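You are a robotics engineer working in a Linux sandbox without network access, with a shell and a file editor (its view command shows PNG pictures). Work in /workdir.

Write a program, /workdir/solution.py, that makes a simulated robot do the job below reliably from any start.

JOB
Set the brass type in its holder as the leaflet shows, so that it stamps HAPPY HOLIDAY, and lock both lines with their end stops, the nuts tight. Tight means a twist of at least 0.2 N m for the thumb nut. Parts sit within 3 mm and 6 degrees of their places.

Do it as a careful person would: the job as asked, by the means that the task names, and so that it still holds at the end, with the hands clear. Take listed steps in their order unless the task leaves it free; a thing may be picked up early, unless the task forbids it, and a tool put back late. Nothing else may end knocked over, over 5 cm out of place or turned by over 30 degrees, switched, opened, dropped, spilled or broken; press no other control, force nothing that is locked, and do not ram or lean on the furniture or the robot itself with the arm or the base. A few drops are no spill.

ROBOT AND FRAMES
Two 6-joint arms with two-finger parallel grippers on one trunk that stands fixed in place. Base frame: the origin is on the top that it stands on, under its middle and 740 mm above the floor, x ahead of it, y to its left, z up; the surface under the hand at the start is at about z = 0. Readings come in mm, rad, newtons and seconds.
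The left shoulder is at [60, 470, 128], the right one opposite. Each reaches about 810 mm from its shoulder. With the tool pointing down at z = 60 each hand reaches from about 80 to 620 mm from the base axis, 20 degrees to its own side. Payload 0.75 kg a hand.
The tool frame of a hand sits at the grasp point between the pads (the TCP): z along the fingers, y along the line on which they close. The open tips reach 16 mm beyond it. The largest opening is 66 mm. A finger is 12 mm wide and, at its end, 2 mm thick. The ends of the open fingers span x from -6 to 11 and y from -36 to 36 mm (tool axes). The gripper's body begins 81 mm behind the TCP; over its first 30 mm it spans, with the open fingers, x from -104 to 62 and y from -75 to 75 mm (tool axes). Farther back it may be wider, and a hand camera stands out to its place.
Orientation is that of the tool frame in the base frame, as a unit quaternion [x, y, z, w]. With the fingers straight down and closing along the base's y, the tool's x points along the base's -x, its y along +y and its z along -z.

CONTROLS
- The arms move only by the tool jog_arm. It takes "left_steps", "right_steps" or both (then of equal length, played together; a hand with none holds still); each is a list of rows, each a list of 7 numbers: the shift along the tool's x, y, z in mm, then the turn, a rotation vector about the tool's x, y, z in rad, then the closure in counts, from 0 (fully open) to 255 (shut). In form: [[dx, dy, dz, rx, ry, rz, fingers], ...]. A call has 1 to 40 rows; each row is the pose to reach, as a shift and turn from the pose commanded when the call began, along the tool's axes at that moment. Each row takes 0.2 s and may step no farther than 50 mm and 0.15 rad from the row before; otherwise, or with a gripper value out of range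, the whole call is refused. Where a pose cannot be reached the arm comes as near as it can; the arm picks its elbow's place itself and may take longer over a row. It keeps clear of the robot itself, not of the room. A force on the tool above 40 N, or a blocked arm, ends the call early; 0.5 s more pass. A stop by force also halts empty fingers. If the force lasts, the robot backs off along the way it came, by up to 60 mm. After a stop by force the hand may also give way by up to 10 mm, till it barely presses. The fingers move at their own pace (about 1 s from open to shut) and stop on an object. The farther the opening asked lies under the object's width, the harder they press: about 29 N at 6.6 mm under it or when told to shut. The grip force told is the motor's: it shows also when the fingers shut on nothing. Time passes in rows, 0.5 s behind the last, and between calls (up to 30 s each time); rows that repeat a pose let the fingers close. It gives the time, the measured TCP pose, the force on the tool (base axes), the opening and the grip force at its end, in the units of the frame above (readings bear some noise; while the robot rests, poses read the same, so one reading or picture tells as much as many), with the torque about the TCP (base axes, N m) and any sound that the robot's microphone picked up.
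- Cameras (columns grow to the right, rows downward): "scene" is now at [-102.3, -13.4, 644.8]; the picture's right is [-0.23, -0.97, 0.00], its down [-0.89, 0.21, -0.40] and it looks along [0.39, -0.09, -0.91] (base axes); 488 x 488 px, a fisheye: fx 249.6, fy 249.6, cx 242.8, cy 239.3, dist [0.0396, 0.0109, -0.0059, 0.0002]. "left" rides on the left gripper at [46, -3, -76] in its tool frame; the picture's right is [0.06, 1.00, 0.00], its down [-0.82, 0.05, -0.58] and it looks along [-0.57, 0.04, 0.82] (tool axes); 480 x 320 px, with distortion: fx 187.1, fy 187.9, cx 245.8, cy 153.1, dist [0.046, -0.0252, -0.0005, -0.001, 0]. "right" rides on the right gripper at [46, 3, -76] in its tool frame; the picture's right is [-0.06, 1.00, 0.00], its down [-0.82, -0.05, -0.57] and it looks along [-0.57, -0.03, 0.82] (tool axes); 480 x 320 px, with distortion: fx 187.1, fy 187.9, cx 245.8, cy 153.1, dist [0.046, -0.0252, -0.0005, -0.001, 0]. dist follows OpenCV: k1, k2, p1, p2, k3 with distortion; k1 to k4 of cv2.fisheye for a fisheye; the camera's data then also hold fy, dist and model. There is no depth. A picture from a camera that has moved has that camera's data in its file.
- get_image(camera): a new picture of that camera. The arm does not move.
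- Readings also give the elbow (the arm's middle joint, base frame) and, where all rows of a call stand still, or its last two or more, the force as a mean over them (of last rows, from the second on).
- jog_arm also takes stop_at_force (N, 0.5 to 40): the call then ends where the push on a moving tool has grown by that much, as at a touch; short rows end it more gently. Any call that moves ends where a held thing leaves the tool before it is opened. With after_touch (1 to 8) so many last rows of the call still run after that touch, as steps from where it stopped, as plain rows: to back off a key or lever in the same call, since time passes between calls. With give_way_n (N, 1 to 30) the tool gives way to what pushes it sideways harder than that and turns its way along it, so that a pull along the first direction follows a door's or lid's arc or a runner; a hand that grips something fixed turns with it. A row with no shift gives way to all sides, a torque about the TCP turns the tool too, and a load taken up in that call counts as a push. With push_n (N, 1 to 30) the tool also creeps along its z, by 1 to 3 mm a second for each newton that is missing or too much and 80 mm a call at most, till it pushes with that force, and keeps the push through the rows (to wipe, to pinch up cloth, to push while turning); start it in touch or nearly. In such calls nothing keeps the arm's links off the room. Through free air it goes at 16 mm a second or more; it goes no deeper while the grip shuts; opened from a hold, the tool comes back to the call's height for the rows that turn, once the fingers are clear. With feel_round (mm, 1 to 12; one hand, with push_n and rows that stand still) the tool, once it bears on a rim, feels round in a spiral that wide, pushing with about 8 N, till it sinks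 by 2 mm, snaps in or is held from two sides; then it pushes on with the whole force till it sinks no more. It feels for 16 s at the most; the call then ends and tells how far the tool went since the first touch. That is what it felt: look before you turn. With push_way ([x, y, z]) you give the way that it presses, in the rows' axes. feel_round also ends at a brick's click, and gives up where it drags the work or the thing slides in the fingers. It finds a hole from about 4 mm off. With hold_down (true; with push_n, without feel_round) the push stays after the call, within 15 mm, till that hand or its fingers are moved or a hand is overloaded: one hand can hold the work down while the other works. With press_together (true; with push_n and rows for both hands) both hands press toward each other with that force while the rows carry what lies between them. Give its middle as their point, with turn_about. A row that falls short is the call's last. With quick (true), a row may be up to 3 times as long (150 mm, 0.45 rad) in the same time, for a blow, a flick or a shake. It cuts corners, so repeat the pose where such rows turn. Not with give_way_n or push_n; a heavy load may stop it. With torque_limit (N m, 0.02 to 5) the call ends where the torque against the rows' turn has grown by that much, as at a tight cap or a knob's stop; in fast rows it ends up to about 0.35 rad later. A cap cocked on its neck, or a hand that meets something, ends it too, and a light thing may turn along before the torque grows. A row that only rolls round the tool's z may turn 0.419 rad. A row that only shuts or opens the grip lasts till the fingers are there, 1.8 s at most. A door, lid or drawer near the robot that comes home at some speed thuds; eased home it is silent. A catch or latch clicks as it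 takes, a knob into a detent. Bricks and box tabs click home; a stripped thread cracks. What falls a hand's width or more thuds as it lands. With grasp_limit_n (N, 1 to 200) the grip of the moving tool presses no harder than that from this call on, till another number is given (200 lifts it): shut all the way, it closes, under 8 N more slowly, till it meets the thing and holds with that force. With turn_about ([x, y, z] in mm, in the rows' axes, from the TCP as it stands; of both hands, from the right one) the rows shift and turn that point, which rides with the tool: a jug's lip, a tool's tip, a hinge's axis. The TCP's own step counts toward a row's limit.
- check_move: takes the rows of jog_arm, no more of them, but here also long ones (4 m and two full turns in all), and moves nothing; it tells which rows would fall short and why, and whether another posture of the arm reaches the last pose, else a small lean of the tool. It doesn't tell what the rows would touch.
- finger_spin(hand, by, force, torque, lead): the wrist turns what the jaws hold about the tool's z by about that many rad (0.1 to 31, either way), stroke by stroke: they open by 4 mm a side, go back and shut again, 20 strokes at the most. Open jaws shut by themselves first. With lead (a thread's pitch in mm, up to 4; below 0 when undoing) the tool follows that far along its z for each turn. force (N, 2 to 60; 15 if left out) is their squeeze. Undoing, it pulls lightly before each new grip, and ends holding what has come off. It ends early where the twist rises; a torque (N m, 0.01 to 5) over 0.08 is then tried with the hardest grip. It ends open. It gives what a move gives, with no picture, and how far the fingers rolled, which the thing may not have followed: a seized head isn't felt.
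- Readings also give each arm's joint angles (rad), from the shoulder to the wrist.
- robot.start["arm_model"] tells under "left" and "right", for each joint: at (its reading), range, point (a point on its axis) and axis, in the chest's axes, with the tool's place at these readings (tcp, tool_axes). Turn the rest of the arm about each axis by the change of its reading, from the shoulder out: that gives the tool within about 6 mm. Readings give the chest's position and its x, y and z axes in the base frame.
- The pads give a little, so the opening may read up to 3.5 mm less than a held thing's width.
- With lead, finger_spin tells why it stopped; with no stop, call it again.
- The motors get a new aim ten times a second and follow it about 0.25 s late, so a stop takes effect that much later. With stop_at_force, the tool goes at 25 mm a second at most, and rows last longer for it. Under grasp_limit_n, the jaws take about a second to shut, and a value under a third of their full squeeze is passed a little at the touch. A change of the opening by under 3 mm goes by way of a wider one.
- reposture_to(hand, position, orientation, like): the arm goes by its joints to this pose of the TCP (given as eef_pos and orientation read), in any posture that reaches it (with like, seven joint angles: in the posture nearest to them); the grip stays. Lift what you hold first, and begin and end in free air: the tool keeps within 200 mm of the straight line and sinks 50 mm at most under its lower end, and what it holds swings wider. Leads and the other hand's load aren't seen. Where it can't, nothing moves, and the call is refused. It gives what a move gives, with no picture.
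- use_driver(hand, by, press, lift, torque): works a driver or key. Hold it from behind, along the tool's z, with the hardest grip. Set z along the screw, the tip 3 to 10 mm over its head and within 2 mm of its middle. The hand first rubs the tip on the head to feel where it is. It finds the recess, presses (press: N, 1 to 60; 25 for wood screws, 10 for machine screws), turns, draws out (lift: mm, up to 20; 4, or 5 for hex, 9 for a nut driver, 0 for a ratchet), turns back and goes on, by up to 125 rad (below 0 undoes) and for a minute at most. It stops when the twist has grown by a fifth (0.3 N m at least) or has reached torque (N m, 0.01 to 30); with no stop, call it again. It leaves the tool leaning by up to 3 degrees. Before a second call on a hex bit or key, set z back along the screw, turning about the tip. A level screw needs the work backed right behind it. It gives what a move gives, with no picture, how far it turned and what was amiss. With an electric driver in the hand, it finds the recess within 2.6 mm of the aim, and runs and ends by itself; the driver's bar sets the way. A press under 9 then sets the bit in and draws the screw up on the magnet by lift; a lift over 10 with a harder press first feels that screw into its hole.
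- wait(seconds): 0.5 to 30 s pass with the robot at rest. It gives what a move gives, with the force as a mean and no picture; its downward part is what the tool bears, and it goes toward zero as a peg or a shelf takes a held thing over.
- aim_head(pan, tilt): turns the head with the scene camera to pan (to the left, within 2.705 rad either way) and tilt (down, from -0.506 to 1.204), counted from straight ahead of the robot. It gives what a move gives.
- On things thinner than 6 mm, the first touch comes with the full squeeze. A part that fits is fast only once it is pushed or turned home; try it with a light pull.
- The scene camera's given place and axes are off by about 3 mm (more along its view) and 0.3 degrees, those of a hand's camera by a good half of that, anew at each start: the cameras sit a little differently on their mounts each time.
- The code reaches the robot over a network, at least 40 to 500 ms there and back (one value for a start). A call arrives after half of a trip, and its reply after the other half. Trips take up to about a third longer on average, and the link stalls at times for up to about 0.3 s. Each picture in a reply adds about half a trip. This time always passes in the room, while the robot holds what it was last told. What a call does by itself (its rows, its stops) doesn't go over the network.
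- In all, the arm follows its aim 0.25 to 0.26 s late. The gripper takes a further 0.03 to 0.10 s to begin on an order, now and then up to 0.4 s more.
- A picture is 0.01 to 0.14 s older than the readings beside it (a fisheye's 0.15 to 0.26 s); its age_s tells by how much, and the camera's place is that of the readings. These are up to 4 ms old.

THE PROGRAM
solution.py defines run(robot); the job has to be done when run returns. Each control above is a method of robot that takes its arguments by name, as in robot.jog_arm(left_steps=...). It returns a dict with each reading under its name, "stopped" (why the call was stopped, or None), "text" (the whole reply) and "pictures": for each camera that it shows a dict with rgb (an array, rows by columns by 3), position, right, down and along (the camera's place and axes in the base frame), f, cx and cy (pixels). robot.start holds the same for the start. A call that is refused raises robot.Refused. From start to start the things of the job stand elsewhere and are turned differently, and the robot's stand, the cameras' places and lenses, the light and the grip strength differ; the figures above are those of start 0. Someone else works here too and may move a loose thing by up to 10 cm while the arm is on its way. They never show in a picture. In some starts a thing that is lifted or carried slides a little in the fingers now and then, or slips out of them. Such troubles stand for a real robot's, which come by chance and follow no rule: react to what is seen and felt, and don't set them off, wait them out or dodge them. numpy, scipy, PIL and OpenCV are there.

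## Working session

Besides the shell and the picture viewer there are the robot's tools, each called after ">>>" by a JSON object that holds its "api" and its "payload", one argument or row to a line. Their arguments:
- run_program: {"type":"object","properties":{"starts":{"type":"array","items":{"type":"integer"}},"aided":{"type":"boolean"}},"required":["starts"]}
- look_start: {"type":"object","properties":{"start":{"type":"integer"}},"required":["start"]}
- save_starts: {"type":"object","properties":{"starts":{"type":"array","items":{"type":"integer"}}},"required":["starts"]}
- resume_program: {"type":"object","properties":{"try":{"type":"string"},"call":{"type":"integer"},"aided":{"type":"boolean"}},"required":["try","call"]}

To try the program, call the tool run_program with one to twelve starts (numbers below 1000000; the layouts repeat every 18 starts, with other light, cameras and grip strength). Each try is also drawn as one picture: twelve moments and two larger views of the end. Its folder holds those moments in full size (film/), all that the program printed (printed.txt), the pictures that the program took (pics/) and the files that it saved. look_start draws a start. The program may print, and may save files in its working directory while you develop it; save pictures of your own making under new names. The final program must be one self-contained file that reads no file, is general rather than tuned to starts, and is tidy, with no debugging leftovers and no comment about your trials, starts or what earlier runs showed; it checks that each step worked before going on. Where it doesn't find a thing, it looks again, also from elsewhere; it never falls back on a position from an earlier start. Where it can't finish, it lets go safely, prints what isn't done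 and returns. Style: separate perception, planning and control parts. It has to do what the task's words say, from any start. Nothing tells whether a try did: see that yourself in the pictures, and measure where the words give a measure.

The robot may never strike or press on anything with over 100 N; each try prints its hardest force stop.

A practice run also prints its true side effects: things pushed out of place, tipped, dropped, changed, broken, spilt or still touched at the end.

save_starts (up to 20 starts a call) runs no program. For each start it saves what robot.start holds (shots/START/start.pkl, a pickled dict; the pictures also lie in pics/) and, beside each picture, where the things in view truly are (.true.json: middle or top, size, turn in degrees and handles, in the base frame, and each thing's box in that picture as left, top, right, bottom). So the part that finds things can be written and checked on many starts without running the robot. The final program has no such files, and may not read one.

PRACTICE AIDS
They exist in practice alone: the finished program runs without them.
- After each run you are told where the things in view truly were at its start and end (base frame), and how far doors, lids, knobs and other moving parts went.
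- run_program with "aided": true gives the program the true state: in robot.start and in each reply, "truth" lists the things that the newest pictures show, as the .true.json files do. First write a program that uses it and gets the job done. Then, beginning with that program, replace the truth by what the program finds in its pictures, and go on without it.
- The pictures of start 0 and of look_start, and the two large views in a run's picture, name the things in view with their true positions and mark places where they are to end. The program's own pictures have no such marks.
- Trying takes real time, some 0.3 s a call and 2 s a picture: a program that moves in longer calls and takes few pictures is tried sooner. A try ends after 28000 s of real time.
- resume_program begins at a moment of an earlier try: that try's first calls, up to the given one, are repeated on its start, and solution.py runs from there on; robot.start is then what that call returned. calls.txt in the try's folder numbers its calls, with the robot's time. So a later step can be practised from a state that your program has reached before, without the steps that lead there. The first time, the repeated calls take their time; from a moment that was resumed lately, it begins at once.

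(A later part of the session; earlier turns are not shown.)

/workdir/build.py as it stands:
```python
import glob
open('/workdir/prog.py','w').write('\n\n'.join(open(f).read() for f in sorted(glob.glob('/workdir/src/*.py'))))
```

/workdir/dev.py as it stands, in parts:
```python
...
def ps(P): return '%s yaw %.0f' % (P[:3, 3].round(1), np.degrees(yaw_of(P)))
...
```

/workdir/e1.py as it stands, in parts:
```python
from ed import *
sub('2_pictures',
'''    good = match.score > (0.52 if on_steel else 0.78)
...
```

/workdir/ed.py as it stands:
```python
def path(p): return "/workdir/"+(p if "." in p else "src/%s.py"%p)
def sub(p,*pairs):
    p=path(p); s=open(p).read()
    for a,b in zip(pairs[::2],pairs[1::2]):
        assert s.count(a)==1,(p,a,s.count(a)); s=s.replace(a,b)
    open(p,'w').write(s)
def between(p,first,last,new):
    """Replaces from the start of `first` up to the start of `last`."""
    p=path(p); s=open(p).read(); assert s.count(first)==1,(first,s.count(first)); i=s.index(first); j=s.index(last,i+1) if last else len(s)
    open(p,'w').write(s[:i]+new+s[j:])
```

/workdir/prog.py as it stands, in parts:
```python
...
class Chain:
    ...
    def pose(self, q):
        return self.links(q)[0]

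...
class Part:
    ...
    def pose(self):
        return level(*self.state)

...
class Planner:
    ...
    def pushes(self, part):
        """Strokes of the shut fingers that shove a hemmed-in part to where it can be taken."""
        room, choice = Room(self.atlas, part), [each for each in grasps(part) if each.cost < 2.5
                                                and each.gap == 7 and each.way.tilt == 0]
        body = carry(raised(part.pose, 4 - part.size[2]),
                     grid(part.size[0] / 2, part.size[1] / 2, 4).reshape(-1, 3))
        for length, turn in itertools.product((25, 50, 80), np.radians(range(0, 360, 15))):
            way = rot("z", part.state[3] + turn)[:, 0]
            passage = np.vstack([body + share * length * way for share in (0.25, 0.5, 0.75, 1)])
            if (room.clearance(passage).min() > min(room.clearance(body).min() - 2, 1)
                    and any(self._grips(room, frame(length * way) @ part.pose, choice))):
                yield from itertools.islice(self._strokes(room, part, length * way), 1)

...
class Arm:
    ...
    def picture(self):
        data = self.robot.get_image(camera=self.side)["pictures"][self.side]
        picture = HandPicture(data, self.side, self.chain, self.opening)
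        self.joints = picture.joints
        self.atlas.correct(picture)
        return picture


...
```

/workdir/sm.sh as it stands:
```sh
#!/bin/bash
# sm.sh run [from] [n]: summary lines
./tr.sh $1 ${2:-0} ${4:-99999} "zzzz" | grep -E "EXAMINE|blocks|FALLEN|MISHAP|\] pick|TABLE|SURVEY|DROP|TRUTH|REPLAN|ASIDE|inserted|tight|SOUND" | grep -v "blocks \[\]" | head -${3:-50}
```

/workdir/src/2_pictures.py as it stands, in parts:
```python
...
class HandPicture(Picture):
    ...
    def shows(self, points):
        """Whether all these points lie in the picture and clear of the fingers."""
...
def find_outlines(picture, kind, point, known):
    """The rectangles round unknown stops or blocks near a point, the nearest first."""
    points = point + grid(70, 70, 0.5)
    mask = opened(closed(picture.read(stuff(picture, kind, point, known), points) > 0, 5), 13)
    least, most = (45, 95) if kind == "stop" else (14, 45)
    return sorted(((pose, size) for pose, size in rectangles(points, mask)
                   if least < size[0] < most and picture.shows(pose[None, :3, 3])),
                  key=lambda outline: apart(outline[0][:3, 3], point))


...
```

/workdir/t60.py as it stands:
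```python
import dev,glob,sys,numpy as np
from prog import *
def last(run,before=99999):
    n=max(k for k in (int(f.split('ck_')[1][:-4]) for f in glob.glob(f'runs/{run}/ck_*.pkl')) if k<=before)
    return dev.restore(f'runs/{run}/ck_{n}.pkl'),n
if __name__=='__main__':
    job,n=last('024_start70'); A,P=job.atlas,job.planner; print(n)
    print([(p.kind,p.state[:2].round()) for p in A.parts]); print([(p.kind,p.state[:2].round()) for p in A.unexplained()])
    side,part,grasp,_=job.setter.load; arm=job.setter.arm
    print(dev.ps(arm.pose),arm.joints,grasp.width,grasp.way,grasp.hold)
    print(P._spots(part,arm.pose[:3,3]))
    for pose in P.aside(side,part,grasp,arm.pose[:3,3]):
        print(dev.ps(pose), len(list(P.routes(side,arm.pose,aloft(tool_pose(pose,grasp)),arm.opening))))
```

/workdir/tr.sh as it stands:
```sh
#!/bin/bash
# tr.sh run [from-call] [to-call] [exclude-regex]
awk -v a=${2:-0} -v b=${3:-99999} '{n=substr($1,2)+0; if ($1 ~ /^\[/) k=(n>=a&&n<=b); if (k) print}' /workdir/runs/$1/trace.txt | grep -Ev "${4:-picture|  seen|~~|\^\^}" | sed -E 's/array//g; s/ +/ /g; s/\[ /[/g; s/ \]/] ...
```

>>> {"api": "run_program", "payload": {
  "starts": [90,91,92,93,94,95,96,97,98,99,100,101],
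  "aided": true
}}

```text
start 90: the program ran to its end; ended at 3197 s after 1077 calls; force stops 0; side effects: none; picture: runs/026_start90/film.png
truly, at the start (base frame, mm): brass star type middle [408.0, -264.0, 12.0], turned -48.0 degrees; brass type letter h middle [292.0, 277.0, 17.0], turned -44.0 degrees; brass type letter a middle [207.0, -121.0, 17.0], turned -91.0 degrees; brass type letter p middle [259.0, 367.0, 17.0], turned -12.0 degrees; brass type letter p middle [370.0, 155.0, 12.0], turned -92.0 degrees; brass type letter y middle [206.0, -217.0, 17.0], turned -91.0 degrees; brass star type middle [207.0, 469.0, 12.0], turned 166.0 degrees; brass type letter h middle [132.0, 325.0, 12.0], turned 146.0 degrees; brass type letter o middle [368.0, -116.0, 12.0], turned 147.0 degrees; brass type letter l middle [371.0, 74.0, 12.0], turned -29.0 degrees; brass type letter i middle [20.0, -237.0, 12.0], turned 15.0 degrees; brass type letter d middle [143.0, 19.0, 12.0], turned -94.0 degrees; brass type letter a middle [263.0, -122.0, 17.0], turned -91.0 degrees; brass type letter y middle [262.0, -218.0, 17.0], turned -91.0 degrees; end stop middle [-48.0, 94.0, 5.0], turned 48.0 degrees; end stop middle [-53.0, -105.0, 5.0], turned 21.0 degrees
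truly, at the end (base frame, mm): brass star type middle [245.0, -21.0, 24.0], turned 90.0 degrees; brass type letter h middle [245.0, -5.0, 24.0], turned -90.0 degrees; brass type letter a middle [390.0, -205.0, 9.0], turned -110.0 degrees; brass type letter p middle [245.0, 44.0, 24.0], turned -90.0 degrees; brass type letter p middle [245.0, 29.0, 24.0], turned -90.0 degrees; brass type letter y middle [206.0, -217.0, 17.0], turned -91.0 degrees; brass star type middle [207.0, 469.0, 12.0], turned 166.0 degrees; brass type letter h middle [297.0, 429.0, 9.0], turned 0.0 degrees; brass type letter o middle [368.0, -116.0, 12.0], turned 147.0 degrees; brass type letter l middle [371.0, 74.0, 12.0], turned -28.0 degrees; brass type letter i middle [20.0, -237.0, 12.0], turned 15.0 degrees; brass type letter d middle [143.0, 19.0, 12.0], turned -94.0 degrees; brass type letter a middle [245.0, 12.0, 24.0], turned -90.0 degrees; brass type letter y middle [262.0, -218.0, 17.0], turned -91.0 degrees; end stop middle [-48.0, 94.0, 5.0], turned 48.0 degrees; end stop middle [-53.0, -105.0, 5.0], turned 21.0 degrees
Setback: test slip
Setback: test slip
Setback: test slip
Setback: P is not between the fingers as it should be
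Setback: block is not between the fingers as it should be
Setback: test slip
Setback: the right arm stopped: stopped in row 18 (right hand): the held thing left the tool; the commanded pose is now the measured one
Setback: test slip
Setback: test slip
SystemExit: dev time cap
calls 1077 sim 3197 real 3502

start 91: the program ran to its end; ended at 3164 s after 1103 calls; force stops 0; side effects: none; picture: runs/026_start91/film.png
truly, at the start (base frame, mm): brass star type middle [453.0, 134.0, 12.0], turned -134.0 degrees; brass type letter h middle [401.0, 322.0, 17.0], turned 77.0 degrees; brass type letter a middle [354.0, -91.0, 17.0], turned -89.0 degrees; brass type letter p middle [176.0, 355.0, 12.0], turned 103.0 degrees; brass type letter p middle [124.0, 138.0, 12.0], turned -97.0 degrees; brass type letter y middle [355.0, -187.0, 17.0], turned -89.0 degrees; brass star type middle [247.0, 444.0, 12.0], turned -2.0 degrees; brass type letter h middle [329.0, 433.0, 17.0], turned -90.0 degrees; brass type letter o middle [583.0, -217.0, 12.0], turned 146.0 degrees; brass type letter l middle [292.0, 168.0, 12.0], turned 43.0 degrees; brass type letter i middle [168.0, -67.0, 12.0], turned -23.0 degrees; brass type letter d middle [453.0, 349.0, 12.0], turned 159.0 degrees; brass type letter a middle [410.0, -91.0, 17.0], turned -89.0 degrees; brass type letter y middle [411.0, -187.0, 17.0], turned -89.0 degrees; end stop middle [155.0, 201.0, 5.0], turned -114.0 degrees; end stop middle [250.0, -6.0, 5.0], turned -126.0 degrees
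truly, at the end (base frame, mm): brass star type middle [395.0, 29.0, 24.0], turned 90.0 degrees; brass type letter h middle [395.0, 45.0, 24.0], turned 90.0 degrees; brass type letter a middle [172.0, -114.0, 12.0], turned -179.0 degrees; brass type letter p middle [395.0, 79.0, 24.0], turned -90.0 degrees; brass type letter y middle [355.0, -187.0, 17.0], turned -89.0 degrees; brass star type middle [195.0, 396.0, 12.0], turned -1.0 degrees; brass type letter h middle [179.0, 6.0, 12.0], turned -179.0 degrees; brass type letter o middle [583.0, -217.0, 12.0], turned 146.0 degrees; brass type letter l middle [292.0, 168.0, 12.0], turned 43.0 degrees; brass type letter i middle [169.0, -66.0, 12.0], turned -25.0 degrees; brass type letter d middle [453.0, 349.0, 12.0], turned 159.0 degrees; brass type letter a middle [395.0, 62.0, 24.0], turned -90.0 degrees; brass type letter y middle [411.0, -187.0, 17.0], turned -89.0 degrees; end stop middle [155.0, 201.0, 5.0], turned -114.0 degrees; end stop middle [250.0, -6.0, 5.0], turned -126.0 degrees; thumb nut middle [201.0, 96.0, 6.0], turned -100.0 degrees
Setback: test slip
Setback: test slip
Setback: test slip
Setback: test slip
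Setback: test slip
Setback: test slip
SystemExit: dev time cap
calls 1103 sim 3164 real 3502

start 92: the program ran to its end; ended at 3215 s after 1054 calls; force stops 0; side effects: none; picture: runs/026_start92/film.png
truly, at the start (base frame, mm): brass star type middle [446.0, -57.0, 12.0], turned 169.0 degrees; brass type letter h middle [392.0, 231.0, 17.0], turned -79.0 degrees; brass type letter a middle [328.0, -184.0, 17.0], turned -90.0 degrees; brass type letter p middle [221.0, 199.0, 12.0], turned 69.0 degrees; brass type letter p middle [492.0, 70.0, 12.0], turned -154.0 degrees; brass type letter y middle [328.0, -280.0, 17.0], turned -90.0 degrees; brass star type middle [482.0, 272.0, 12.0], turned -129.0 degrees; brass type letter h middle [323.0, 307.0, 17.0], turned 42.0 degrees; brass type letter o middle [495.0, -156.0, 12.0], turned -44.0 degrees; brass type letter l middle [440.0, 286.0, 12.0], turned -133.0 degrees; brass type letter i middle [182.0, -220.0, 12.0], turned -160.0 degrees; brass type letter d middle [290.0, 54.0, 12.0], turned -44.0 degrees; brass type letter a middle [384.0, -184.0, 17.0], turned -90.0 degrees; brass type letter y middle [395.0, -271.0, 17.0], turned 125.0 degrees; end stop middle [145.0, 127.0, 5.0], turned -119.0 degrees; end stop middle [271.0, -68.0, 5.0], turned -97.0 degrees
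truly, at the end (base frame, mm): brass type letter h middle [365.0, 74.0, 23.0], turned -170.0 degrees; brass type letter a middle [395.0, -38.0, 24.0], turned -90.0 degrees; brass type letter p middle [395.0, -6.0, 24.0], turned -90.0 degrees; brass type letter p middle [395.0, -21.0, 24.0], turned -90.0 degrees; brass type letter y middle [328.0, -281.0, 17.0], turned -90.0 degrees; brass star type middle [482.0, 272.0, 12.0], turned -129.0 degrees; brass type letter o middle [495.0, -156.0, 12.0], turned -44.0 degrees; brass type letter l middle [440.0, 286.0, 12.0], turned -133.0 degrees; brass type letter i middle [182.0, -220.0, 12.0], turned -160.0 degrees; brass type letter d middle [290.0, 55.0, 12.0], turned -44.0 degrees; brass type letter a middle [384.0, -184.0, 17.0], turned -90.0 degrees; brass type letter y middle [395.0, -271.0, 17.0], turned 125.0 degrees; end stop middle [145.0, 127.0, 5.0], turned -119.0 degrees; end stop middle [271.0, -68.0, 5.0], turned -97.0 degrees; thumb nut middle [209.0, 95.0, 6.0], turned -65.0 degrees; thumb nut middle [198.0, -21.0, 6.0], turned 78.0 degrees
Setback: test slip
Setback: test slip
Setback: test slip
Setback: test slip
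Setback: test slip
Setback: test slip
Setback: block is not between the fingers as it should be
Setback: block is not between the fingers as it should be
SystemExit: dev time cap
calls 1054 sim 3215 real 3500

start 93: the program ran to its end; ended at 3168 s after 1043 calls; force stops 0; side effects: none; picture: runs/026_start93/film.png
truly, at the start (base frame, mm): brass star type middle [459.0, 19.0, 12.0], turned -2.0 degrees; brass type letter h middle [399.0, 212.0, 12.0], turned 74.0 degrees; brass type letter a middle [94.0, -18.0, 12.0], turned -5.0 degrees; brass type letter p middle [198.0, 261.0, 12.0], turned -17.0 degrees; brass type letter p middle [449.0, 371.0, 12.0], turned 69.0 degrees; brass type letter y middle [203.0, -38.0, 12.0], turned 25.0 degrees; brass star type middle [393.0, 542.0, 12.0], turned -87.0 degrees; brass type letter h middle [277.0, 412.0, 17.0], turned -91.0 degrees; brass type letter o middle [319.0, -302.0, 12.0], turned -149.0 degrees; brass type letter l middle [411.0, 86.0, 12.0], turned -72.0 degrees; brass type letter i middle [198.0, -174.0, 12.0], turned 56.0 degrees; brass type letter d middle [471.0, 247.0, 12.0], turned 93.0 degrees; brass type letter a middle [348.0, -93.0, 17.0], turned -90.0 degrees; brass type letter y middle [348.0, -189.0, 17.0], turned -90.0 degrees; end stop middle [182.0, 66.0, 5.0], turned -161.0 degrees; end stop middle [215.0, 10.0, 5.0], turned -171.0 degrees
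truly, at the end (base frame, mm): brass type letter h middle [245.0, 256.0, 19.0], turned 75.0 degrees; brass type letter a middle [345.0, 62.0, 24.0], turned -90.0 degrees; brass type letter p middle [345.0, 94.0, 24.0], turned -90.0 degrees; brass type letter p middle [345.0, 79.0, 24.0], turned -90.0 degrees; brass type letter y middle [203.0, -38.0, 12.0], turned 25.0 degrees; brass star type middle [345.0, 29.0, 24.0], turned 90.0 degrees; brass type letter h middle [345.0, 45.0, 24.0], turned -90.0 degrees; brass type letter o middle [319.0, -302.0, 12.0], turned -149.0 degrees; brass type letter d middle [471.0, 247.0, 12.0], turned 93.0 degrees; brass type letter a middle [136.0, 124.0, 12.0], turned 120.0 degrees; brass type letter y middle [348.0, -189.0, 17.0], turned -90.0 degrees; end stop middle [180.0, 66.0, 5.0], turned -158.0 degrees; end stop middle [216.0, 7.0, 5.0], turned -173.0 degrees; thumb nut middle [190.0, 206.0, 6.0], turned -151.0 degrees; thumb nut middle [191.0, -88.0, 6.0], turned 110.0 degrees; type tray middle [303.0, 340.0, 5.0], turned -91.0 degrees
Setback: test slip
Setback: test slip
Setback: test slip
Setback: test slip
Setback: test slip
Setback: test slip
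SystemExit: dev time cap
calls 1043 sim 3168 real 3502

start 94: the program ran to its end; ended at 3011 s after 950 calls; force stops 0; side effects: ft p1 is still touched; picture: runs/026_start94/film.png
truly, at the start (base frame, mm): brass star type middle [434.0, 103.0, 12.0], turned 145.0 degrees; brass type letter h middle [372.0, 403.0, 17.0], turned -99.0 degrees; brass type letter a middle [359.0, -34.0, 17.0], turned -113.0 degrees; brass type letter p middle [94.0, 293.0, 12.0], turned 157.0 degrees; brass type letter p middle [470.0, 148.0, 12.0], turned 168.0 degrees; brass type letter y middle [322.0, -122.0, 17.0], turned -113.0 degrees; brass star type middle [333.0, 597.0, 12.0], turned 6.0 degrees; brass type letter h middle [331.0, 507.0, 17.0], turned -99.0 degrees; brass type letter o middle [436.0, -173.0, 9.0], turned 155.0 degrees; brass type letter l middle [439.0, 253.0, 12.0], turned 18.0 degrees; brass type letter i middle [235.0, 102.0, 12.0], turned -144.0 degrees; brass type letter d middle [154.0, 326.0, 12.0], turned 95.0 degrees; brass type letter a middle [411.0, -55.0, 17.0], turned -113.0 degrees; brass type letter y middle [373.0, -144.0, 17.0], turned -113.0 degrees; end stop middle [234.0, 278.0, 5.0], turned -87.0 degrees; end stop middle [172.0, 158.0, 5.0], turned -63.0 degrees
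truly, at the end (base frame, mm): brass star type middle [422.0, 23.0, 12.0], turned 133.0 degrees; brass type letter h middle [372.0, 403.0, 17.0], turned -99.0 degrees; brass type letter a middle [459.0, 193.0, 12.0], turned 91.0 degrees; brass type letter p middle [281.0, 41.0, 66.0], turned 10.0 degrees; brass type letter y middle [322.0, -122.0, 17.0], turned -113.0 degrees; brass type letter o middle [485.0, -223.0, 12.0], turned -60.0 degrees; brass type letter l middle [439.0, 253.0, 12.0], turned 18.0 degrees; brass type letter i middle [235.0, 102.0, 12.0], turned -144.0 degrees; brass type letter d middle [154.0, 326.0, 12.0], turned 95.0 degrees; brass type letter a middle [345.0, 112.0, 24.0], turned -90.0 degrees; brass type letter y middle [373.0, -144.0, 17.0], turned -113.0 degrees; end stop middle [234.0, 278.0, 5.0], turned -87.0 degrees; end stop middle [172.0, 158.0, 5.0], turned -63.0 degrees; thumb nut middle [90.0, 143.0, 6.0], turned -155.0 degrees; thumb nut middle [84.0, 15.0, 6.0], turned 87.0 degrees; brass type letter n middle [340.0, -78.0, 17.0], turned -113.0 degrees
Setback: test slip
Setback: test slip
Setback: test slip
Setback: the left arm stopped: stopped in row 8 (left hand): the held thing left the tool; the commanded pose is now the measured one
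Setback: test slip
SystemExit: dev time cap
calls 950 sim 3011 real 3501

start 95: the program ran to its end; ended at 3131 s after 1166 calls; force stops 0; side effects: none; picture: runs/026_start95/film.png
truly, at the start (base frame, mm): brass star type middle [378.0, -48.0, 12.0], turned 47.0 degrees; brass type letter h middle [378.0, 397.0, 17.0], turned 146.0 degrees; brass type letter a middle [272.0, -20.0, 17.0], turned -91.0 degrees; brass type letter p middle [349.0, 591.0, 12.0], turned -15.0 degrees; brass type letter p middle [119.0, 175.0, 12.0], turned 171.0 degrees; brass type letter y middle [270.0, -116.0, 17.0], turned -91.0 degrees; brass star type middle [117.0, 280.0, 12.0], turned -46.0 degrees; brass type letter h middle [310.0, 499.0, 17.0], turned -91.0 degrees; brass type letter o middle [415.0, 5.0, 12.0], turned -49.0 degrees; brass type letter l middle [296.0, 357.0, 17.0], turned 90.0 degrees; brass type letter i middle [223.0, -226.0, 12.0], turned 76.0 degrees; brass type letter d middle [234.0, 257.0, 12.0], turned -129.0 degrees; brass type letter a middle [328.0, -21.0, 17.0], turned -91.0 degrees; brass type letter y middle [326.0, -117.0, 17.0], turned -91.0 degrees; end stop middle [207.0, 132.0, 5.0], turned 16.0 degrees; end stop middle [180.0, -1.0, 5.0], turned 98.0 degrees
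truly, at the end (base frame, mm): brass type letter h middle [345.0, 95.0, 24.0], turned 90.0 degrees; brass type letter a middle [166.0, 167.0, 9.0], turned -92.0 degrees; brass type letter p middle [345.0, 144.0, 24.0], turned -90.0 degrees; brass type letter p middle [345.0, 129.0, 24.0], turned -90.0 degrees; brass type letter y middle [270.0, -116.0, 17.0], turned -91.0 degrees; brass star type middle [345.0, 79.0, 24.0], turned -90.0 degrees; brass type letter h middle [295.0, 121.0, 24.0], turned 91.0 degrees; brass type letter o middle [415.0, 5.0, 12.0], turned -49.0 degrees; brass type letter l middle [296.0, 357.0, 17.0], turned 90.0 degrees; brass type letter d middle [234.0, 257.0, 12.0], turned -129.0 degrees; brass type letter a middle [345.0, 112.0, 24.0], turned -90.0 degrees; brass type letter y middle [326.0, -117.0, 17.0], turned -91.0 degrees; end stop middle [210.0, 123.0, 5.0], turned 17.0 degrees; end stop middle [180.0, -1.0, 5.0], turned 98.0 degrees; thumb nut middle [158.0, 191.0, 6.0], turned -88.0 degrees; thumb nut middle [118.0, -87.0, 6.0], turned -114.0 degrees
Setback: test slip
Setback: test slip
Setback: test slip
Setback: block is not between the fingers as it should be
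Setback: test slip
Setback: test slip
Setback: something is in the left hand's way
Setback: something is in the left hand's way
Setback: something is in the left hand's way
Setback: test slip
SystemExit: dev time cap
calls 1166 sim 3131 real 3505

start 96: the program ran to its end; ended at 2795 s after 1124 calls; force stops 0; side effects: ft nut1 is still touched; picture: runs/026_start96/film.png
truly, at the start (base frame, mm): brass star type middle [460.0, -167.0, 12.0], turned 52.0 degrees; brass type letter h middle [348.0, 341.0, 17.0], turned -90.0 degrees; brass type letter a middle [296.0, -105.0, 17.0], turned -90.0 degrees; brass type letter p middle [348.0, 424.0, 17.0], turned -165.0 degrees; brass type letter y middle [296.0, -201.0, 17.0], turned -90.0 degrees; brass star type middle [183.0, 450.0, 12.0], turned 124.0 degrees; brass type letter h middle [292.0, 437.0, 17.0], turned -90.0 degrees; brass type letter o middle [385.0, -346.0, 12.0], turned -162.0 degrees; brass type letter l middle [243.0, 203.0, 12.0], turned -7.0 degrees; brass type letter i middle [235.0, -244.0, 12.0], turned -171.0 degrees; brass type letter d middle [194.0, 120.0, 12.0], turned 119.0 degrees; brass type letter a middle [352.0, -105.0, 17.0], turned -90.0 degrees; brass type letter y middle [352.0, -201.0, 17.0], turned -90.0 degrees; end stop middle [202.0, 285.0, 5.0], turned -58.0 degrees; end stop middle [187.0, -188.0, 5.0], turned 61.0 degrees; thumb nut middle [244.0, 81.0, 6.0], turned 47.0 degrees
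truly, at the end (base frame, mm): brass star type middle [345.0, 29.0, 24.0], turned -90.0 degrees; brass type letter h middle [345.0, 45.0, 24.0], turned -90.0 degrees; brass type letter a middle [296.0, -105.0, 17.0], turned -90.0 degrees; brass type letter p middle [348.0, 424.0, 17.0], turned -165.0 degrees; brass type letter y middle [296.0, -201.0, 17.0], turned -90.0 degrees; brass star type middle [183.0, 450.0, 12.0], turned 124.0 degrees; brass type letter h middle [295.0, 31.0, 24.0], turned -90.0 degrees; brass type letter o middle [385.0, -346.0, 12.0], turned -162.0 degrees; brass type letter l middle [247.0, 207.0, 12.0], turned -5.0 degrees; brass type letter i middle [235.0, -244.0, 12.0], turned -171.0 degrees; brass type letter d middle [180.0, 135.0, 12.0], turned 133.0 degrees; brass type letter a middle [352.0, -105.0, 17.0], turned -90.0 degrees; brass type letter y middle [352.0, -201.0, 17.0], turned -90.0 degrees; end stop middle [345.0, 170.0, 17.0], turned 89.0 degrees; end stop middle [295.0, 168.0, 17.0], turned -90.0 degrees; thumb nut middle [295.0, 170.0, 48.0], turned -14.0 degrees
Setback: test slip
Setback: test slip
Setback: test slip
Setback: test slip
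Setback: test slip
Setback: test slip
Setback: test slip
Setback: something is in the left hand's way
Setback: test slip
Setback: test slip
SystemExit: dev time cap
calls 1124 sim 2795 real 3507

start 97: the program ran to its end; ended at 3270 s after 953 calls; force stops 0; side effects: none; picture: runs/026_start97/film.png
truly, at the start (base frame, mm): brass star type middle [447.0, 13.0, 12.0], turned 132.0 degrees; brass type letter h middle [469.0, 66.0, 12.0], turned -101.0 degrees; brass type letter a middle [252.0, -140.0, 12.0], turned 138.0 degrees; brass type letter p middle [203.0, 468.0, 12.0], turned 103.0 degrees; brass type letter p middle [468.0, 187.0, 12.0], turned -172.0 degrees; brass type letter y middle [352.0, -219.0, 17.0], turned -91.0 degrees; brass star type middle [403.0, 546.0, 12.0], turned 126.0 degrees; brass type letter h middle [382.0, 448.0, 17.0], turned -109.0 degrees; brass type letter o middle [489.0, -127.0, 12.0], turned -31.0 degrees; brass type letter l middle [238.0, 142.0, 12.0], turned 96.0 degrees; brass type letter i middle [301.0, 32.0, 12.0], turned 5.0 degrees; brass type letter d middle [275.0, 253.0, 12.0], turned 111.0 degrees; brass type letter a middle [409.0, -124.0, 17.0], turned -91.0 degrees; brass type letter y middle [408.0, -220.0, 17.0], turned -91.0 degrees; end stop middle [288.0, 111.0, 5.0], turned -99.0 degrees; end stop middle [201.0, -32.0, 5.0], turned -110.0 degrees
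truly, at the end (base frame, mm): brass star type middle [447.0, 13.0, 12.0], turned 132.0 degrees; brass type letter h middle [345.0, 31.0, 24.0], turned -90.0 degrees; brass type letter a middle [252.0, -140.0, 12.0], turned 138.0 degrees; brass type letter p middle [203.0, 468.0, 12.0], turned 103.0 degrees; brass type letter p middle [468.0, 187.0, 12.0], turned -172.0 degrees; brass type letter y middle [352.0, -219.0, 17.0], turned -91.0 degrees; brass type letter o middle [489.0, -127.0, 12.0], turned -31.0 degrees; brass type letter l middle [238.0, 142.0, 12.0], turned 96.0 degrees; brass type letter a middle [409.0, -124.0, 17.0], turned -91.0 degrees; brass type letter y middle [408.0, -220.0, 17.0], turned -91.0 degrees; end stop middle [288.0, 112.0, 5.0], turned -100.0 degrees; end stop middle [285.0, 62.0, 15.0], turned -99.0 degrees; thumb nut middle [133.0, 178.0, 6.0], turned 161.0 degrees; thumb nut middle [253.0, -199.0, 6.0], turned -125.0 degrees; type tray middle [376.0, 383.0, 5.0], turned -90.0 degrees; brass type letter n middle [353.0, -171.0, 17.0], turned -91.0 degrees
Setback: test slip
Setback: test slip
Setback: test slip
Setback: the left arm stopped: stopped in row 18 (left hand): the held thing left the tool; the commanded pose is now the measured one
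Setback: stop is not to be found
SystemExit: dev time cap
calls 953 sim 3270 real 3505

start 98: the program ran to its end; ended at 3078 s after 1110 calls; force stops 0; side effects: none; picture: runs/026_start98/film.png
truly, at the start (base frame, mm): brass star type middle [361.0, -109.0, 12.0], turned -127.0 degrees; brass type letter h middle [271.0, 306.0, 17.0], turned -89.0 degrees; brass type letter a middle [236.0, -139.0, 17.0], turned -95.0 degrees; brass type letter p middle [56.0, 284.0, 12.0], turned 74.0 degrees; brass type letter p middle [318.0, 199.0, 12.0], turned 78.0 degrees; brass type letter y middle [227.0, -235.0, 17.0], turned -95.0 degrees; brass star type middle [189.0, 477.0, 12.0], turned -117.0 degrees; brass type letter h middle [244.0, 401.0, 17.0], turned -179.0 degrees; brass type letter o middle [350.0, -14.0, 12.0], turned 156.0 degrees; brass type letter l middle [163.0, 86.0, 12.0], turned -145.0 degrees; brass type letter i middle [137.0, -108.0, 12.0], turned -166.0 degrees; brass type letter d middle [394.0, 289.0, 12.0], turned 60.0 degrees; brass type letter a middle [292.0, -144.0, 17.0], turned -95.0 degrees; brass type letter y middle [283.0, -240.0, 17.0], turned -95.0 degrees; end stop middle [104.0, 186.0, 5.0], turned 101.0 degrees; end stop middle [178.0, 22.0, 5.0], turned -94.0 degrees
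truly, at the end (base frame, mm): brass star type middle [295.0, -21.0, 24.0], turned -90.0 degrees; brass type letter h middle [295.0, -5.0, 24.0], turned -90.0 degrees; brass type letter a middle [236.0, -139.0, 17.0], turned -95.0 degrees; brass type letter p middle [56.0, 284.0, 12.0], turned 74.0 degrees; brass type letter y middle [227.0, -235.0, 17.0], turned -95.0 degrees; brass star type middle [189.0, 477.0, 12.0], turned -117.0 degrees; brass type letter h middle [245.0, -19.0, 24.0], turned 90.0 degrees; brass type letter o middle [350.0, -14.0, 12.0], turned 156.0 degrees; brass type letter l middle [160.0, 89.0, 12.0], turned -142.0 degrees; brass type letter i middle [137.0, -108.0, 12.0], turned -166.0 degrees; brass type letter d middle [394.0, 289.0, 12.0], turned 60.0 degrees; brass type letter a middle [292.0, -144.0, 17.0], turned -95.0 degrees; brass type letter y middle [283.0, -240.0, 17.0], turned -95.0 degrees; end stop middle [245.0, 119.0, 17.0], turned -90.0 degrees; end stop middle [294.0, 118.0, 17.0], turned 90.0 degrees; thumb nut middle [295.0, 119.0, 28.0], turned 94.0 degrees
Setback: test slip
Setback: test slip
Setback: test slip
Setback: test slip
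Setback: test slip
Setback: test slip
Setback: test slip
Setback: test slip
Setback: test slip
SystemExit: dev time cap
calls 1110 sim 3078 real 3501

start 99: the program ran to its end; ended at 2623 s after 799 calls; force stops 0; side effects: none; picture: runs/026_start99/film.png
truly, at the start (base frame, mm): brass star type middle [487.0, -42.0, 12.0], turned 159.0 degrees; brass type letter h middle [377.0, 395.0, 17.0], turned -88.0 degrees; brass type letter a middle [342.0, -43.0, 17.0], turned -90.0 degrees; brass type letter p middle [212.0, 598.0, 12.0], turned -119.0 degrees; brass type letter p middle [562.0, 395.0, 12.0], turned -84.0 degrees; brass type letter y middle [342.0, -139.0, 17.0], turned -90.0 degrees; brass star type middle [467.0, 590.0, 12.0], turned -21.0 degrees; brass type letter h middle [317.0, 489.0, 17.0], turned -88.0 degrees; brass type letter o middle [451.0, 28.0, 12.0], turned 4.0 degrees; brass type letter l middle [487.0, 235.0, 12.0], turned 109.0 degrees; brass type letter i middle [135.0, 55.0, 12.0], turned 164.0 degrees; brass type letter d middle [454.0, 320.0, 12.0], turned 98.0 degrees; brass type letter a middle [398.0, -43.0, 17.0], turned -90.0 degrees; brass type letter y middle [398.0, -139.0, 17.0], turned -90.0 degrees; end stop middle [186.0, 306.0, 5.0], turned 50.0 degrees; end stop middle [263.0, 33.0, 5.0], turned -67.0 degrees
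truly, at the end (base frame, mm): brass star type middle [487.0, -42.0, 12.0], turned 159.0 degrees; brass type letter h middle [395.0, 95.0, 24.0], turned -90.0 degrees; brass type letter a middle [342.0, -43.0, 17.0], turned -90.0 degrees; brass type letter p middle [212.0, 598.0, 12.0], turned -119.0 degrees; brass type letter p middle [562.0, 395.0, 12.0], turned -84.0 degrees; brass type letter y middle [342.0, -139.0, 17.0], turned -90.0 degrees; brass star type middle [395.0, 79.0, 24.0], turned 90.0 degrees; brass type letter h middle [345.0, 81.0, 24.0], turned 90.0 degrees; brass type letter o middle [345.0, 98.0, 24.0], turned 90.0 degrees; brass type letter l middle [487.0, 235.0, 12.0], turned 109.0 degrees; brass type letter i middle [135.0, 55.0, 12.0], turned 164.0 degrees; brass type letter d middle [454.0, 320.0, 12.0], turned 98.0 degrees; brass type letter a middle [398.0, -43.0, 17.0], turned -90.0 degrees; brass type letter y middle [398.0, -139.0, 17.0], turned -90.0 degrees; end stop middle [299.0, 123.0, 11.0], turned 90.0 degrees; end stop middle [395.0, 219.0, 17.0], turned -90.0 degrees
Setback: test slip
Setback: test slip
Setback: test slip
Setback: test slip
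Setback: no way to bring stop to its place
Setback: no way to bring stop to its place
Setback: no way to bring stop to its place
Setback: no way to bring stop to its place
Setback: no way to bring stop to its place
Setback: no way to bring stop to its place
Setback: no way to bring stop to its place
Setback: no way to bring stop to its place
Setback: no way to bring stop to its place
Setback: no way to bring stop to its place
Setback: no way to bring stop to its place
Not done: stop, nut, nut
calls 799 sim 2623 real 2950

start 100: the program ran to its end; ended at 3100 s after 860 calls; force stops 0; side effects: none; picture: runs/026_start100/film.png
truly, at the start (base frame, mm): brass star type middle [471.0, -28.0, 12.0], turned -131.0 degrees; brass type letter h middle [398.0, 241.0, 17.0], turned -90.0 degrees; brass type letter a middle [391.0, -177.0, 17.0], turned -97.0 degrees; brass type letter p middle [254.0, 288.0, 12.0], turned 102.0 degrees; brass type letter p middle [498.0, 268.0, 12.0], turned 171.0 degrees; brass type letter y middle [379.0, -272.0, 17.0], turned -97.0 degrees; brass star type middle [526.0, 433.0, 12.0], turned -123.0 degrees; brass type letter h middle [330.0, 325.0, 17.0], turned 168.0 degrees; brass type letter o middle [344.0, -397.0, 12.0], turned -80.0 degrees; brass type letter l middle [476.0, 208.0, 12.0], turned 168.0 degrees; brass type letter i middle [170.0, -329.0, 12.0], turned 179.0 degrees; brass type letter d middle [220.0, 67.0, 12.0], turned -51.0 degrees; brass type letter a middle [447.0, -184.0, 17.0], turned -97.0 degrees; brass type letter y middle [435.0, -279.0, 17.0], turned -97.0 degrees; end stop middle [265.0, -2.0, 5.0], turned 75.0 degrees; end stop middle [250.0, -148.0, 5.0], turned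 -100.0 degrees
truly, at the end (base frame, mm): brass star type middle [395.0, -71.0, 24.0], turned 90.0 degrees; brass type letter h middle [395.0, -55.0, 24.0], turned -90.0 degrees; brass type letter a middle [391.0, -177.0, 17.0], turned -97.0 degrees; brass type letter p middle [254.0, 288.0, 12.0], turned 102.0 degrees; brass type letter p middle [498.0, 268.0, 12.0], turned 171.0 degrees; brass type letter y middle [379.0, -272.0, 17.0], turned -97.0 degrees; brass star type middle [526.0, 433.0, 12.0], turned -123.0 degrees; brass type letter h middle [345.0, -69.0, 24.0], turned 90.0 degrees; brass type letter o middle [345.0, -52.0, 24.0], turned -90.0 degrees; brass type letter l middle [476.0, 208.0, 12.0], turned 168.0 degrees; brass type letter i middle [170.0, -329.0, 12.0], turned 179.0 degrees; brass type letter d middle [220.0, 67.0, 12.0], turned -51.0 degrees; brass type letter a middle [447.0, -184.0, 17.0], turned -97.0 degrees; brass type letter y middle [435.0, -279.0, 17.0], turned -97.0 degrees; end stop middle [395.0, 69.0, 17.0], turned 90.0 degrees; end stop middle [299.0, 5.0, 11.0], turned -90.0 degrees
Setback: test slip
Setback: test slip
Setback: test slip
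Setback: test slip
Setback: test slip
Setback: no way to bring stop to its place
Setback: no way to bring stop to its place
Setback: no way to bring stop to its place
Setback: no way to bring stop to its place
Setback: no way to bring stop to its place
SystemExit: dev time cap
calls 860 sim 3100 real 3500

start 101: the program ran to its end; ended at 3023 s after 886 calls; force stops 0; side effects: none; picture: runs/026_start101/film.png
truly, at the start (base frame, mm): brass star type middle [450.0, -186.0, 12.0], turned -45.0 degrees; brass type letter h middle [408.0, 336.0, 12.0], turned 62.0 degrees; brass type letter a middle [280.0, -113.0, 17.0], turned -90.0 degrees; brass type letter p middle [90.0, 360.0, 12.0], turned -90.0 degrees; brass type letter p middle [441.0, 314.0, 12.0], turned -147.0 degrees; brass type letter y middle [280.0, -209.0, 17.0], turned -90.0 degrees; brass star type middle [439.0, 488.0, 12.0], turned 122.0 degrees; brass type letter h middle [342.0, 539.0, 12.0], turned -131.0 degrees; brass type letter o middle [425.0, -252.0, 12.0], turned 140.0 degrees; brass type letter l middle [394.0, 87.0, 12.0], turned 16.0 degrees; brass type letter i middle [239.0, -297.0, 12.0], turned -138.0 degrees; brass type letter d middle [91.0, 162.0, 12.0], turned -22.0 degrees; brass type letter a middle [336.0, -113.0, 17.0], turned -90.0 degrees; brass type letter y middle [336.0, -209.0, 17.0], turned -90.0 degrees; end stop middle [190.0, 108.0, 5.0], turned -59.0 degrees; end stop middle [119.0, 14.0, 5.0], turned 165.0 degrees
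truly, at the end (base frame, mm): brass star type middle [450.0, -186.0, 12.0], turned -45.0 degrees; brass type letter h middle [295.0, 31.0, 24.0], turned -90.0 degrees; brass type letter a middle [280.0, -113.0, 17.0], turned -88.0 degrees; brass type letter p middle [90.0, 360.0, 12.0], turned -90.0 degrees; brass type letter y middle [280.0, -209.0, 17.0], turned -90.0 degrees; brass star type middle [345.0, 29.0, 24.0], turned 90.0 degrees; brass type letter h middle [345.0, 45.0, 24.0], turned 90.0 degrees; brass type letter o middle [295.0, 48.0, 24.0], turned 90.0 degrees; brass type letter l middle [394.0, 87.0, 12.0], turned 16.0 degrees; brass type letter d middle [91.0, 162.0, 12.0], turned -22.0 degrees; brass type letter a middle [336.0, -113.0, 17.0], turned -90.0 degrees; brass type letter y middle [336.0, -209.0, 17.0], turned -90.0 degrees; end stop middle [346.0, 169.0, 17.0], turned -90.0 degrees; end stop middle [249.0, 116.0, 11.0], turned 90.0 degrees; thumb nut middle [174.0, 195.0, 6.0], turned -81.0 degrees; thumb nut middle [154.0, -62.0, 6.0], turned 44.0 degrees
Setback: test slip
Setback: the right arm stopped: stopped in row 11 (right hand): the held thing left the tool; the commanded pose is now the measured one
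Setback: the left arm stopped: stopped in row 15 (left hand): the held thing left the tool; the commanded pose is now the measured one
Setback: test slip
Setback: no way to bring stop to its place
Setback: no way to bring stop to its place
Setback: no way to bring stop to its place
Setback: no way to bring stop to its place
Setback: no way to bring stop to its place
Setback: no way to bring stop to its place
Setback: no way to bring stop to its place
Setback: no way to bring stop to its place
Setback: no way to bring stop to its place
SystemExit: dev time cap
calls 886 sim 3022 real 3503
```

```bash
cd /workdir; grep -c CRASH runs/026_*/trace.txt | tr '\n' ' '; echo; grep -h "ASIDE push" runs/026_*/trace.txt | sed -E 's/ +/ /g' | cut -c1-150; for s in 99 100 101; do echo == $s;  W=190 ./sm.sh 026_start$s 0 2000 | grep -B7 -m1 "no way"; done; echo == 97; W=190 ./sm.sh 026_start97 0 2000 | grep -B12 -m1 "not to be found"
```

```text
runs/026_start100/trace.txt:0 runs/026_start101/trace.txt:0 runs/026_start90/trace.txt:0 runs/026_start91/trace.txt:0 runs/026_start92/trace.txt:0 runs/026_start93/trace.txt:0 runs/026_start94/trace.txt:0 runs/026_start95/trace.txt:0 runs/026_start96/trace.txt:0 runs/026_start97/trace.txt:0 runs/026_start98/trace.txt:0 runs/026_start99/trace.txt:0 
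[448 1313s] ASIDE push True left stop [301.4 181.7 10. ] yaw 90 from [301.7 131.7 20. ] yaw -180 to [301.2 226.7 20. ] yaw -180
== 99
[495 1431s] MISHAP test slip
[502 1446s] TABLE parts DLEPNYAYAPIn*n unexplained [('stop', ([300., 127.]))]
[502 1446s] TRUTH [('stop', [299.0, 123.0, 11.0], 44, 90.0)]
[511 1483s] blocks [('stop', '[311.2 109.7 25.] yaw 90', ([48., 16.]))]
[514 1496s] blocks [('stop', '[421. 238.9 25.] yaw -78', ([49., 23.]))]
[525 1525s] blocks [('stop', '[303.1 121.3 15.] yaw 90', ([74., 22.]))]
[539 1590s] FALLEN 5 [303.7 122.6 11.7] yaw 90 [74.6 20.5 11.7] [0.13 0.12 0.08 0.09]
[539 1590s] MISHAP no way to bring stop to its place
== 100
[463 1330s] EXAMINE [402.61 -81.73 25. 1.57]
[468 1365s] EXAMINE [401.27 100.31 25. 0.02]
[476 1403s] TABLE parts LnNYYAADnIPP*E unexplained [('stop', ([301., 7.]))]
[476 1403s] TRUTH [('stop', [299.0, 5.0, 11.0], 43, -90.0)]
[490 1463s] blocks [('stop', '[296.5 3.8 15.] yaw 90', ([74., 22.]))]
[508 1550s] FALLEN 5 [298.9 5.7 11.1] yaw 90 [70.1 20.4 11.1] [-0.03 -0.04 -0.02 -0.03]
[508 1550s] EXAMINE [298.85 5.71 10. 1.57]
[508 1550s] MISHAP no way to bring stop to its place
== 101
[421 1202s] TABLE parts EPNYAYIDnP*nLA unexplained [('stop', ([252., 119.]))]
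[421 1202s] TRUTH [('stop', [249.0, 116.0, 11.0], 42, 90.0)]
[440 1258s] TABLE parts EPNYAYIDnP*nAL unexplained [('stop', ([251., 118.]))]
[440 1258s] TRUTH [('stop', [249.0, 116.0, 11.0], 42, 90.0)]
[449 1299s] blocks [('stop', '[245.2 114.5 15.] yaw 90', ([72., 21.]))]
[463 1368s] FALLEN 5 [245.9 114.6 13.2] yaw 91 [69.3 20.4 13.2] [-0.02 -0.03 0.01 -0.03]
[463 1368s] EXAMINE [245.91 114.59 10. 1.57]
[463 1368s] MISHAP no way to bring stop to its place
== 97
[357 1069s] blocks [('stop', '[305.7 79.1 25.1] yaw 90', ([90., 16.]))]
[360 1085s] blocks [('stop', '[305.9 119.1 25.1] yaw 90', ([64., 16.]))]
[378 1150s] TABLE parts LDnP*NYOAAYPEn unexplained [('block', ([340., -594.])), ('block', ([276., 44.]))]
[378 1150s] TRUTH [('i', [278.0, 38.0, 5.0], 90, -33.0), ('stop', [285.0, 62.0, 15.0], 180, -99.0)]
[402 1245s] blocks [('stop', '[381.8 93. 15.] yaw 90', ([74., 4.]))]
[413 1290s] blocks [('stop', '[314.2 107.2 30.] yaw 90', ([65., 6.]))]
[428 1364s] FALLEN none
[428 1364s] EXAMINE [381.75 93. 25. 1.57]
[573 1903s] blocks [('stop', '[612. -173. 15.] yaw 90', ([46., 36.]))]
[581 1933s] EXAMINE [612. -173. 10. 1.57]
[696 2324s] blocks [('stop', '[535.5 -608. 15.] yaw 0', ([92., 24.]))]
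[704 2362s] EXAMINE [535.5 -608. 10. 0.]
[704 2362s] MISHAP stop is not to be found
```

```bash
cd /workdir && python3 - <<'E'
from ed import *
sub('5_plan','(25, 50, 80), np.radians(range(0, 360, 15))','(25, 50, 85, 130), np.radians(range(0, 360, 15))')
sub('2_pictures','if least < size[0] < most and picture.shows(pose[None, :3, 3])),','if least < size[0] < most and size[1] > 7 and picture.shows(pose[None, :3, 3])),')
E
python3 build.py; grep -l "ASIDE push" runs/026_*/trace.txt; W=170 ./tr.sh 026_start99 430 470 "picture|  seen" | head -24; cat > t65.py <<'E'
import time,dev
from t60 import *
for run,n,st,size in (('026_start99',539,(303.7,122.6,11.7,90),(74.6,20.5,11.7)),('026_start100',508,(298.9,5.7,11.1,90),(70.1,20.4,11.1)),('026_start101',463,(245.9,114.6,13.2,91),(69.3,20.4,13.2))):
    job,n=last(run,n); A,P=job.atlas,job.planner
    for part in A.parts:
        if part.posture=='lying':
            t=time.time(); ps=list(itertools.islice(P.pushes(part),3))
            print(run,n,part.kind,dev.ps(part.pose),np.round(part.size),'%.1fs'%(time.time()-t), A.holder.state)
            for p in ps: print('    ',p.side,dev.ps(p.start),dev.ps(p.goal))
E
python3 t65.py
```

```text
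runs/026_start99/trace.txt
[438 1283s] FALLEN 5 [303.6 181.7 12.4] yaw 91 [70. 20.6 12.4] [0.14 0.11 0.07 0.09]
[441 1293s] go z 40.0 miss [1.34 0.85 0.67] [-0.09 -0.04 -0.07] F [-0.9, 2.3, -1.8] op 0.0
[442 1295s] settle [0.84 -1.34 0.67] -> [0.62 -0.28 0.44] [0.24 -0.03 -0.09] n 1
[443 1297s] go z 20.0 miss [1.58 0.3 0.52] [-0.14 0.24 -0.01] F [-1.5, 2.9, -2.0] op 0.0
[444 1299s] settle [0.3 -1.58 0.52] -> [0.77 0.63 0.28] [0.35 0.28 -0.19] n 1
[445 1305s] go z 20.0 miss [-0.56 1.66 -0.48] [-0.01 0.09 0.19] F [-1.7, 3.0, -1.1] op 0.0
[446 1308s] go z 20.0 miss [-1.23 0.04 -1.51] [0.32 0.11 -0.24] F [-2.0, 1.0, -1.0] op 0.0
[448 1313s] ASIDE push True left stop [301.4 181.7 10.] yaw 90 from [301.7 131.7 20.] yaw -180 to [301.2 226.7 20.] yaw -180
[448 1313s] === checkpoint 5 stop
[450 1317s] pick left stop standing [296.5 263.9 10.] yaw 90 way 0 0 22 gap 7 cost 2.2 relay [220. 200. 10.] yaw -60
[453 1327s] mark nut 0.89 (([-0.12, 0.1]), '0.0')
[453 1327s] REPLAN
[453 1327s] === checkpoint 5 stop
[456 1337s] pick left stop standing [296.5 264. 10.] yaw 90 way 0 0 22 gap 7 cost 2.2 relay [220. 200. 10.] yaw -60
[459 1347s] mark nut 0.89 (([-0.09, 0.02]), '0.0')
[459 1347s] REPLAN
[459 1347s] === checkpoint 5 stop
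[462 1357s] pick left stop standing [296.6 264. 10.] yaw 90 way 180 0 22 gap 7 cost 2.2 relay [220. 200. 10.] yaw 120
[466 1368s] go z 31.9 miss [0.49 1.94 0.04] [-0.09 0.01 -0.2] F [-3.2, 2.2, -1.7] op 35.1
[467 1370s] settle [1.94 -0.5 0.04] -> [0.35 -0.32 0.03] [-0.16 0.52 -0.01] n 1
[468 1373s] go z 17.9 miss [0.76 1.8 0.48] [-0.1 0.22 0.11] F [-3.5, 2.7, -1.7] op 35.1
[469 1374s] settle [1.8 -0.76 0.48] -> [-0.32 0.47 0.06] [0.16 0.77 0.15] n 1
[470 1376s] held opening 20.5 hold-plan [0.16 0. -0.01] [0. 0.14 0.]
026_start100 508 stop [298.9   5.7  11.1] yaw 90 [70. 20. 11.] 0.7s [367.17 -77.31   0.16  -1.57]
026_start101 463 stop [245.9 114.6  13.2] yaw 91 [69. 20. 13.] 0.5s [315.36  20.92   0.    -1.57]
     left [245.  164.3  20. ] yaw -179 [247.7  19.3  20. ] yaw -179
```

```bash
cd /workdir && for s in 90 91 92 93 94 95; do echo == $s; W=175 ./sm.sh 026_start$s 0 3000 | grep -Ev "EXAMINE|inserted" | tail -9; done
```

```text
== 90
[958 2899s] pick left block lying [340. 120. 15.4] yaw -90 way 180 -42 0 gap 7 cost 3.5 relay [353.3 248.4 13.9] yaw 60
[972 2946s] ASIDE
[981 2968s] pick left block lying [360. 180. 15.4] yaw 180 way 180 -42 0 gap 7 cost 3.5 relay [366.7 331.6 13.9] yaw -120
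[1000 3009s] pick left P standing [366.7 327.5 23.] yaw -123 way 0 0 1 gap 7 cost 0.0 final
[1039 3082s] pick left H standing [129.8 325.9 23.] yaw 146 way 180 12 0 gap 7 cost 1.0 final
[1051 3112s] DROP H edge [294.7 416.9]
[1053 3117s] MISHAP test slip
[1060 3131s] TABLE parts *ENYYLnnIssOD unexplained [('block', ([396., -206.])), ('block', ([302., 428.]))]
[1060 3131s] TRUTH [('a', [390.0, -205.0, 9.0], 90, -110.0), ('h', [297.0, 429.0, 9.0], 90, 0.0)]
== 91
[992 2825s] blocks [('block', '[373.7 80.1 25.2] yaw 4', ([21., 19.]))]
[995 2839s] blocks [('block', '[373.6 85.5 25.2] yaw 0', ([20., 6.]))]
[1006 2874s] blocks [('block', '[373.2 78. 30.] yaw 4', ([22., 17.]))]
[1021 2938s] FALLEN 5 [376.2 78.4 41.4] yaw 9 [21.9 13. 26.4] [0.46 1.09 1.06 1.15]
[1022 2938s] pick left block lying [376.2 78.4 41.4] yaw 9 way 0 0 5 gap 6 ROUGH 0 tips 29 cost 2.2 relay [180. 0. 26.4] yaw -90
[1059 3022s] TABLE parts nnsNYYEDIOs*AL unexplained [('block', ([186., 8.])), ('stop', ([591., -627.]))]
[1059 3022s] TRUTH [('h', [179.0, 6.0, 12.0], 180, -179.0)]
[1077 3076s] blocks [('block', '[180. 3.2 15.] yaw 90', ([24., 18.]))]
[1101 3154s] FALLEN 5 [179.8 4.4 22.5] yaw 179 [15.9 21.1 22.5] [1.03 1.03 1.04 1.13]
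== 92
[998 3015s] TABLE parts L*NYAIYDnnOssE unexplained [('block', ([378., 76.]))]
[998 3015s] TRUTH [('h', [365.0, 73.0, 23.0], 90, -172.0)]
[1009 3068s] blocks [('block', '[373.9 72.9 25.] yaw -79', ([23., 18.]))]
[1013 3087s] blocks [('block', '[373.2 72.9 30.] yaw -81', ([23., 17.]))]
[1028 3151s] FALLEN 5 [373.9 72. 33.] yaw 100 [19.6 15.9 18.] [0.6 1.1 1.05 1.07]
[1029 3151s] pick left block lying [373.9 72. 33.] yaw 100 way 270 0 0 gap 6 ROUGH 0 tips 20 cost 1.2 relay [200. 40. 18.] yaw 30
[1043 3181s] MISHAP block is not between the fingers as it should be
[1049 3196s] TABLE parts L*NYAIYDnnOssE unexplained [('block', ([376., 76.]))]
[1049 3196s] TRUTH [('h', [365.0, 74.0, 23.0], 90, -170.0)]
== 93
[904 2725s] blocks [('block', '[239.7 255.8 17.5] yaw -17', ([28., 21.]))]
[915 2770s] FALLEN 5 [238.7 256. 30.6] yaw 175 [20.2 17.3 28.1] [0.48 1.22 1.19 1.56]
[915 2770s] pick left H standing [227.7 258.8 23.] yaw -101 way 0 0 0 gap 7 cost 0.0 final
[917 2776s] REPLAN
[927 2805s] TABLE parts D*NYIOYnnsLsAEL unexplained []
[927 2805s] TRUTH [('h', [245.0, 256.0, 19.0], 72, 75.0)]
[941 2851s] blocks [('block', '[239.4 256.7 17.5] yaw -17', ([27., 22.]))]
[952 2896s] FALLEN 5 [239.6 255.7 29.7] yaw 171 [21.5 16.5 27.2] [0.49 1.21 1.28 1.53]
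[957 2908s] blocks [('block', '[178.1 210.1 15.] yaw 16', ([26., 17.]))]
== 94
[864 2756s] TABLE parts LIYNYnn*OAsHEDs unexplained [('block', ([458., 668.]))]
[864 2756s] TRUTH [('p', [458.0, 673.0, 8.0], 90, -58.0)]
[877 2797s] TABLE parts LIYNYnn*OAsHEDs unexplained [('block', ([458., 668.]))]
[877 2797s] TRUTH [('p', [458.0, 673.0, 8.0], 90, -58.0)]
[885 2830s] blocks [('block', '[463.6 666.9 15.] yaw 36', ([25., 24.]))]
[894 2867s] FALLEN 4 [463.7 665.8 15.5] yaw 36 [20.9 21.4 15.5] [nan 1.19 1.23 1.21]
[894 2867s] pick left block lying [463.7 665.8 15.5] yaw 36 way 0 -12 0 gap 7 cost 1.0 relay [440. 140. 15.5] yaw 90
[917 2922s] pick left block lying [440. 140. 15.5] yaw 90 way 0 36 0 gap 7 cost 3.0 relay [473.3 111.6 14.] yaw -60
[938 2976s] pick left P standing [477.1 108.3 23.] yaw 121 way 0 0 1 gap 7 cost 0.0 final
== 95
[1069 2874s] pick left block lying [440. 260. 25.6] yaw -120 way 0 36 0 gap 7 cost 3.0 relay [419.5 248.2 14.3] yaw 30
[1087 2911s] pick left P standing [434.2 251.4 23.] yaw 29 way 180 12 1 gap 7 cost 1.0 final
[1114 2973s] pick left H standing [307.1 498.5 27.9] yaw 89 way 0 0 0 gap 7 cost 0.0 final
[1129 3010s] DROP H holder [325.05 113.87]
[1131 3014s] MISHAP test slip
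[1138 3033s] TABLE parts ONY*YnnIsELD unexplained [('block', ([314., 128.])), ('stop', ([218., 126.]))]
[1138 3033s] TRUTH [('a', [166.0, 167.0, 9.0], 90, -92.0), ('h', [295.0, 121.0, 24.0], 180, 91.0)]
[1150 3067s] blocks [('block', '[294.6 120.2 25.] yaw 0', ([24., 16.]))]
[1160 3102s] blocks [('block', '[295.2 120. 30.] yaw 0', ([23., 16.]))]
```

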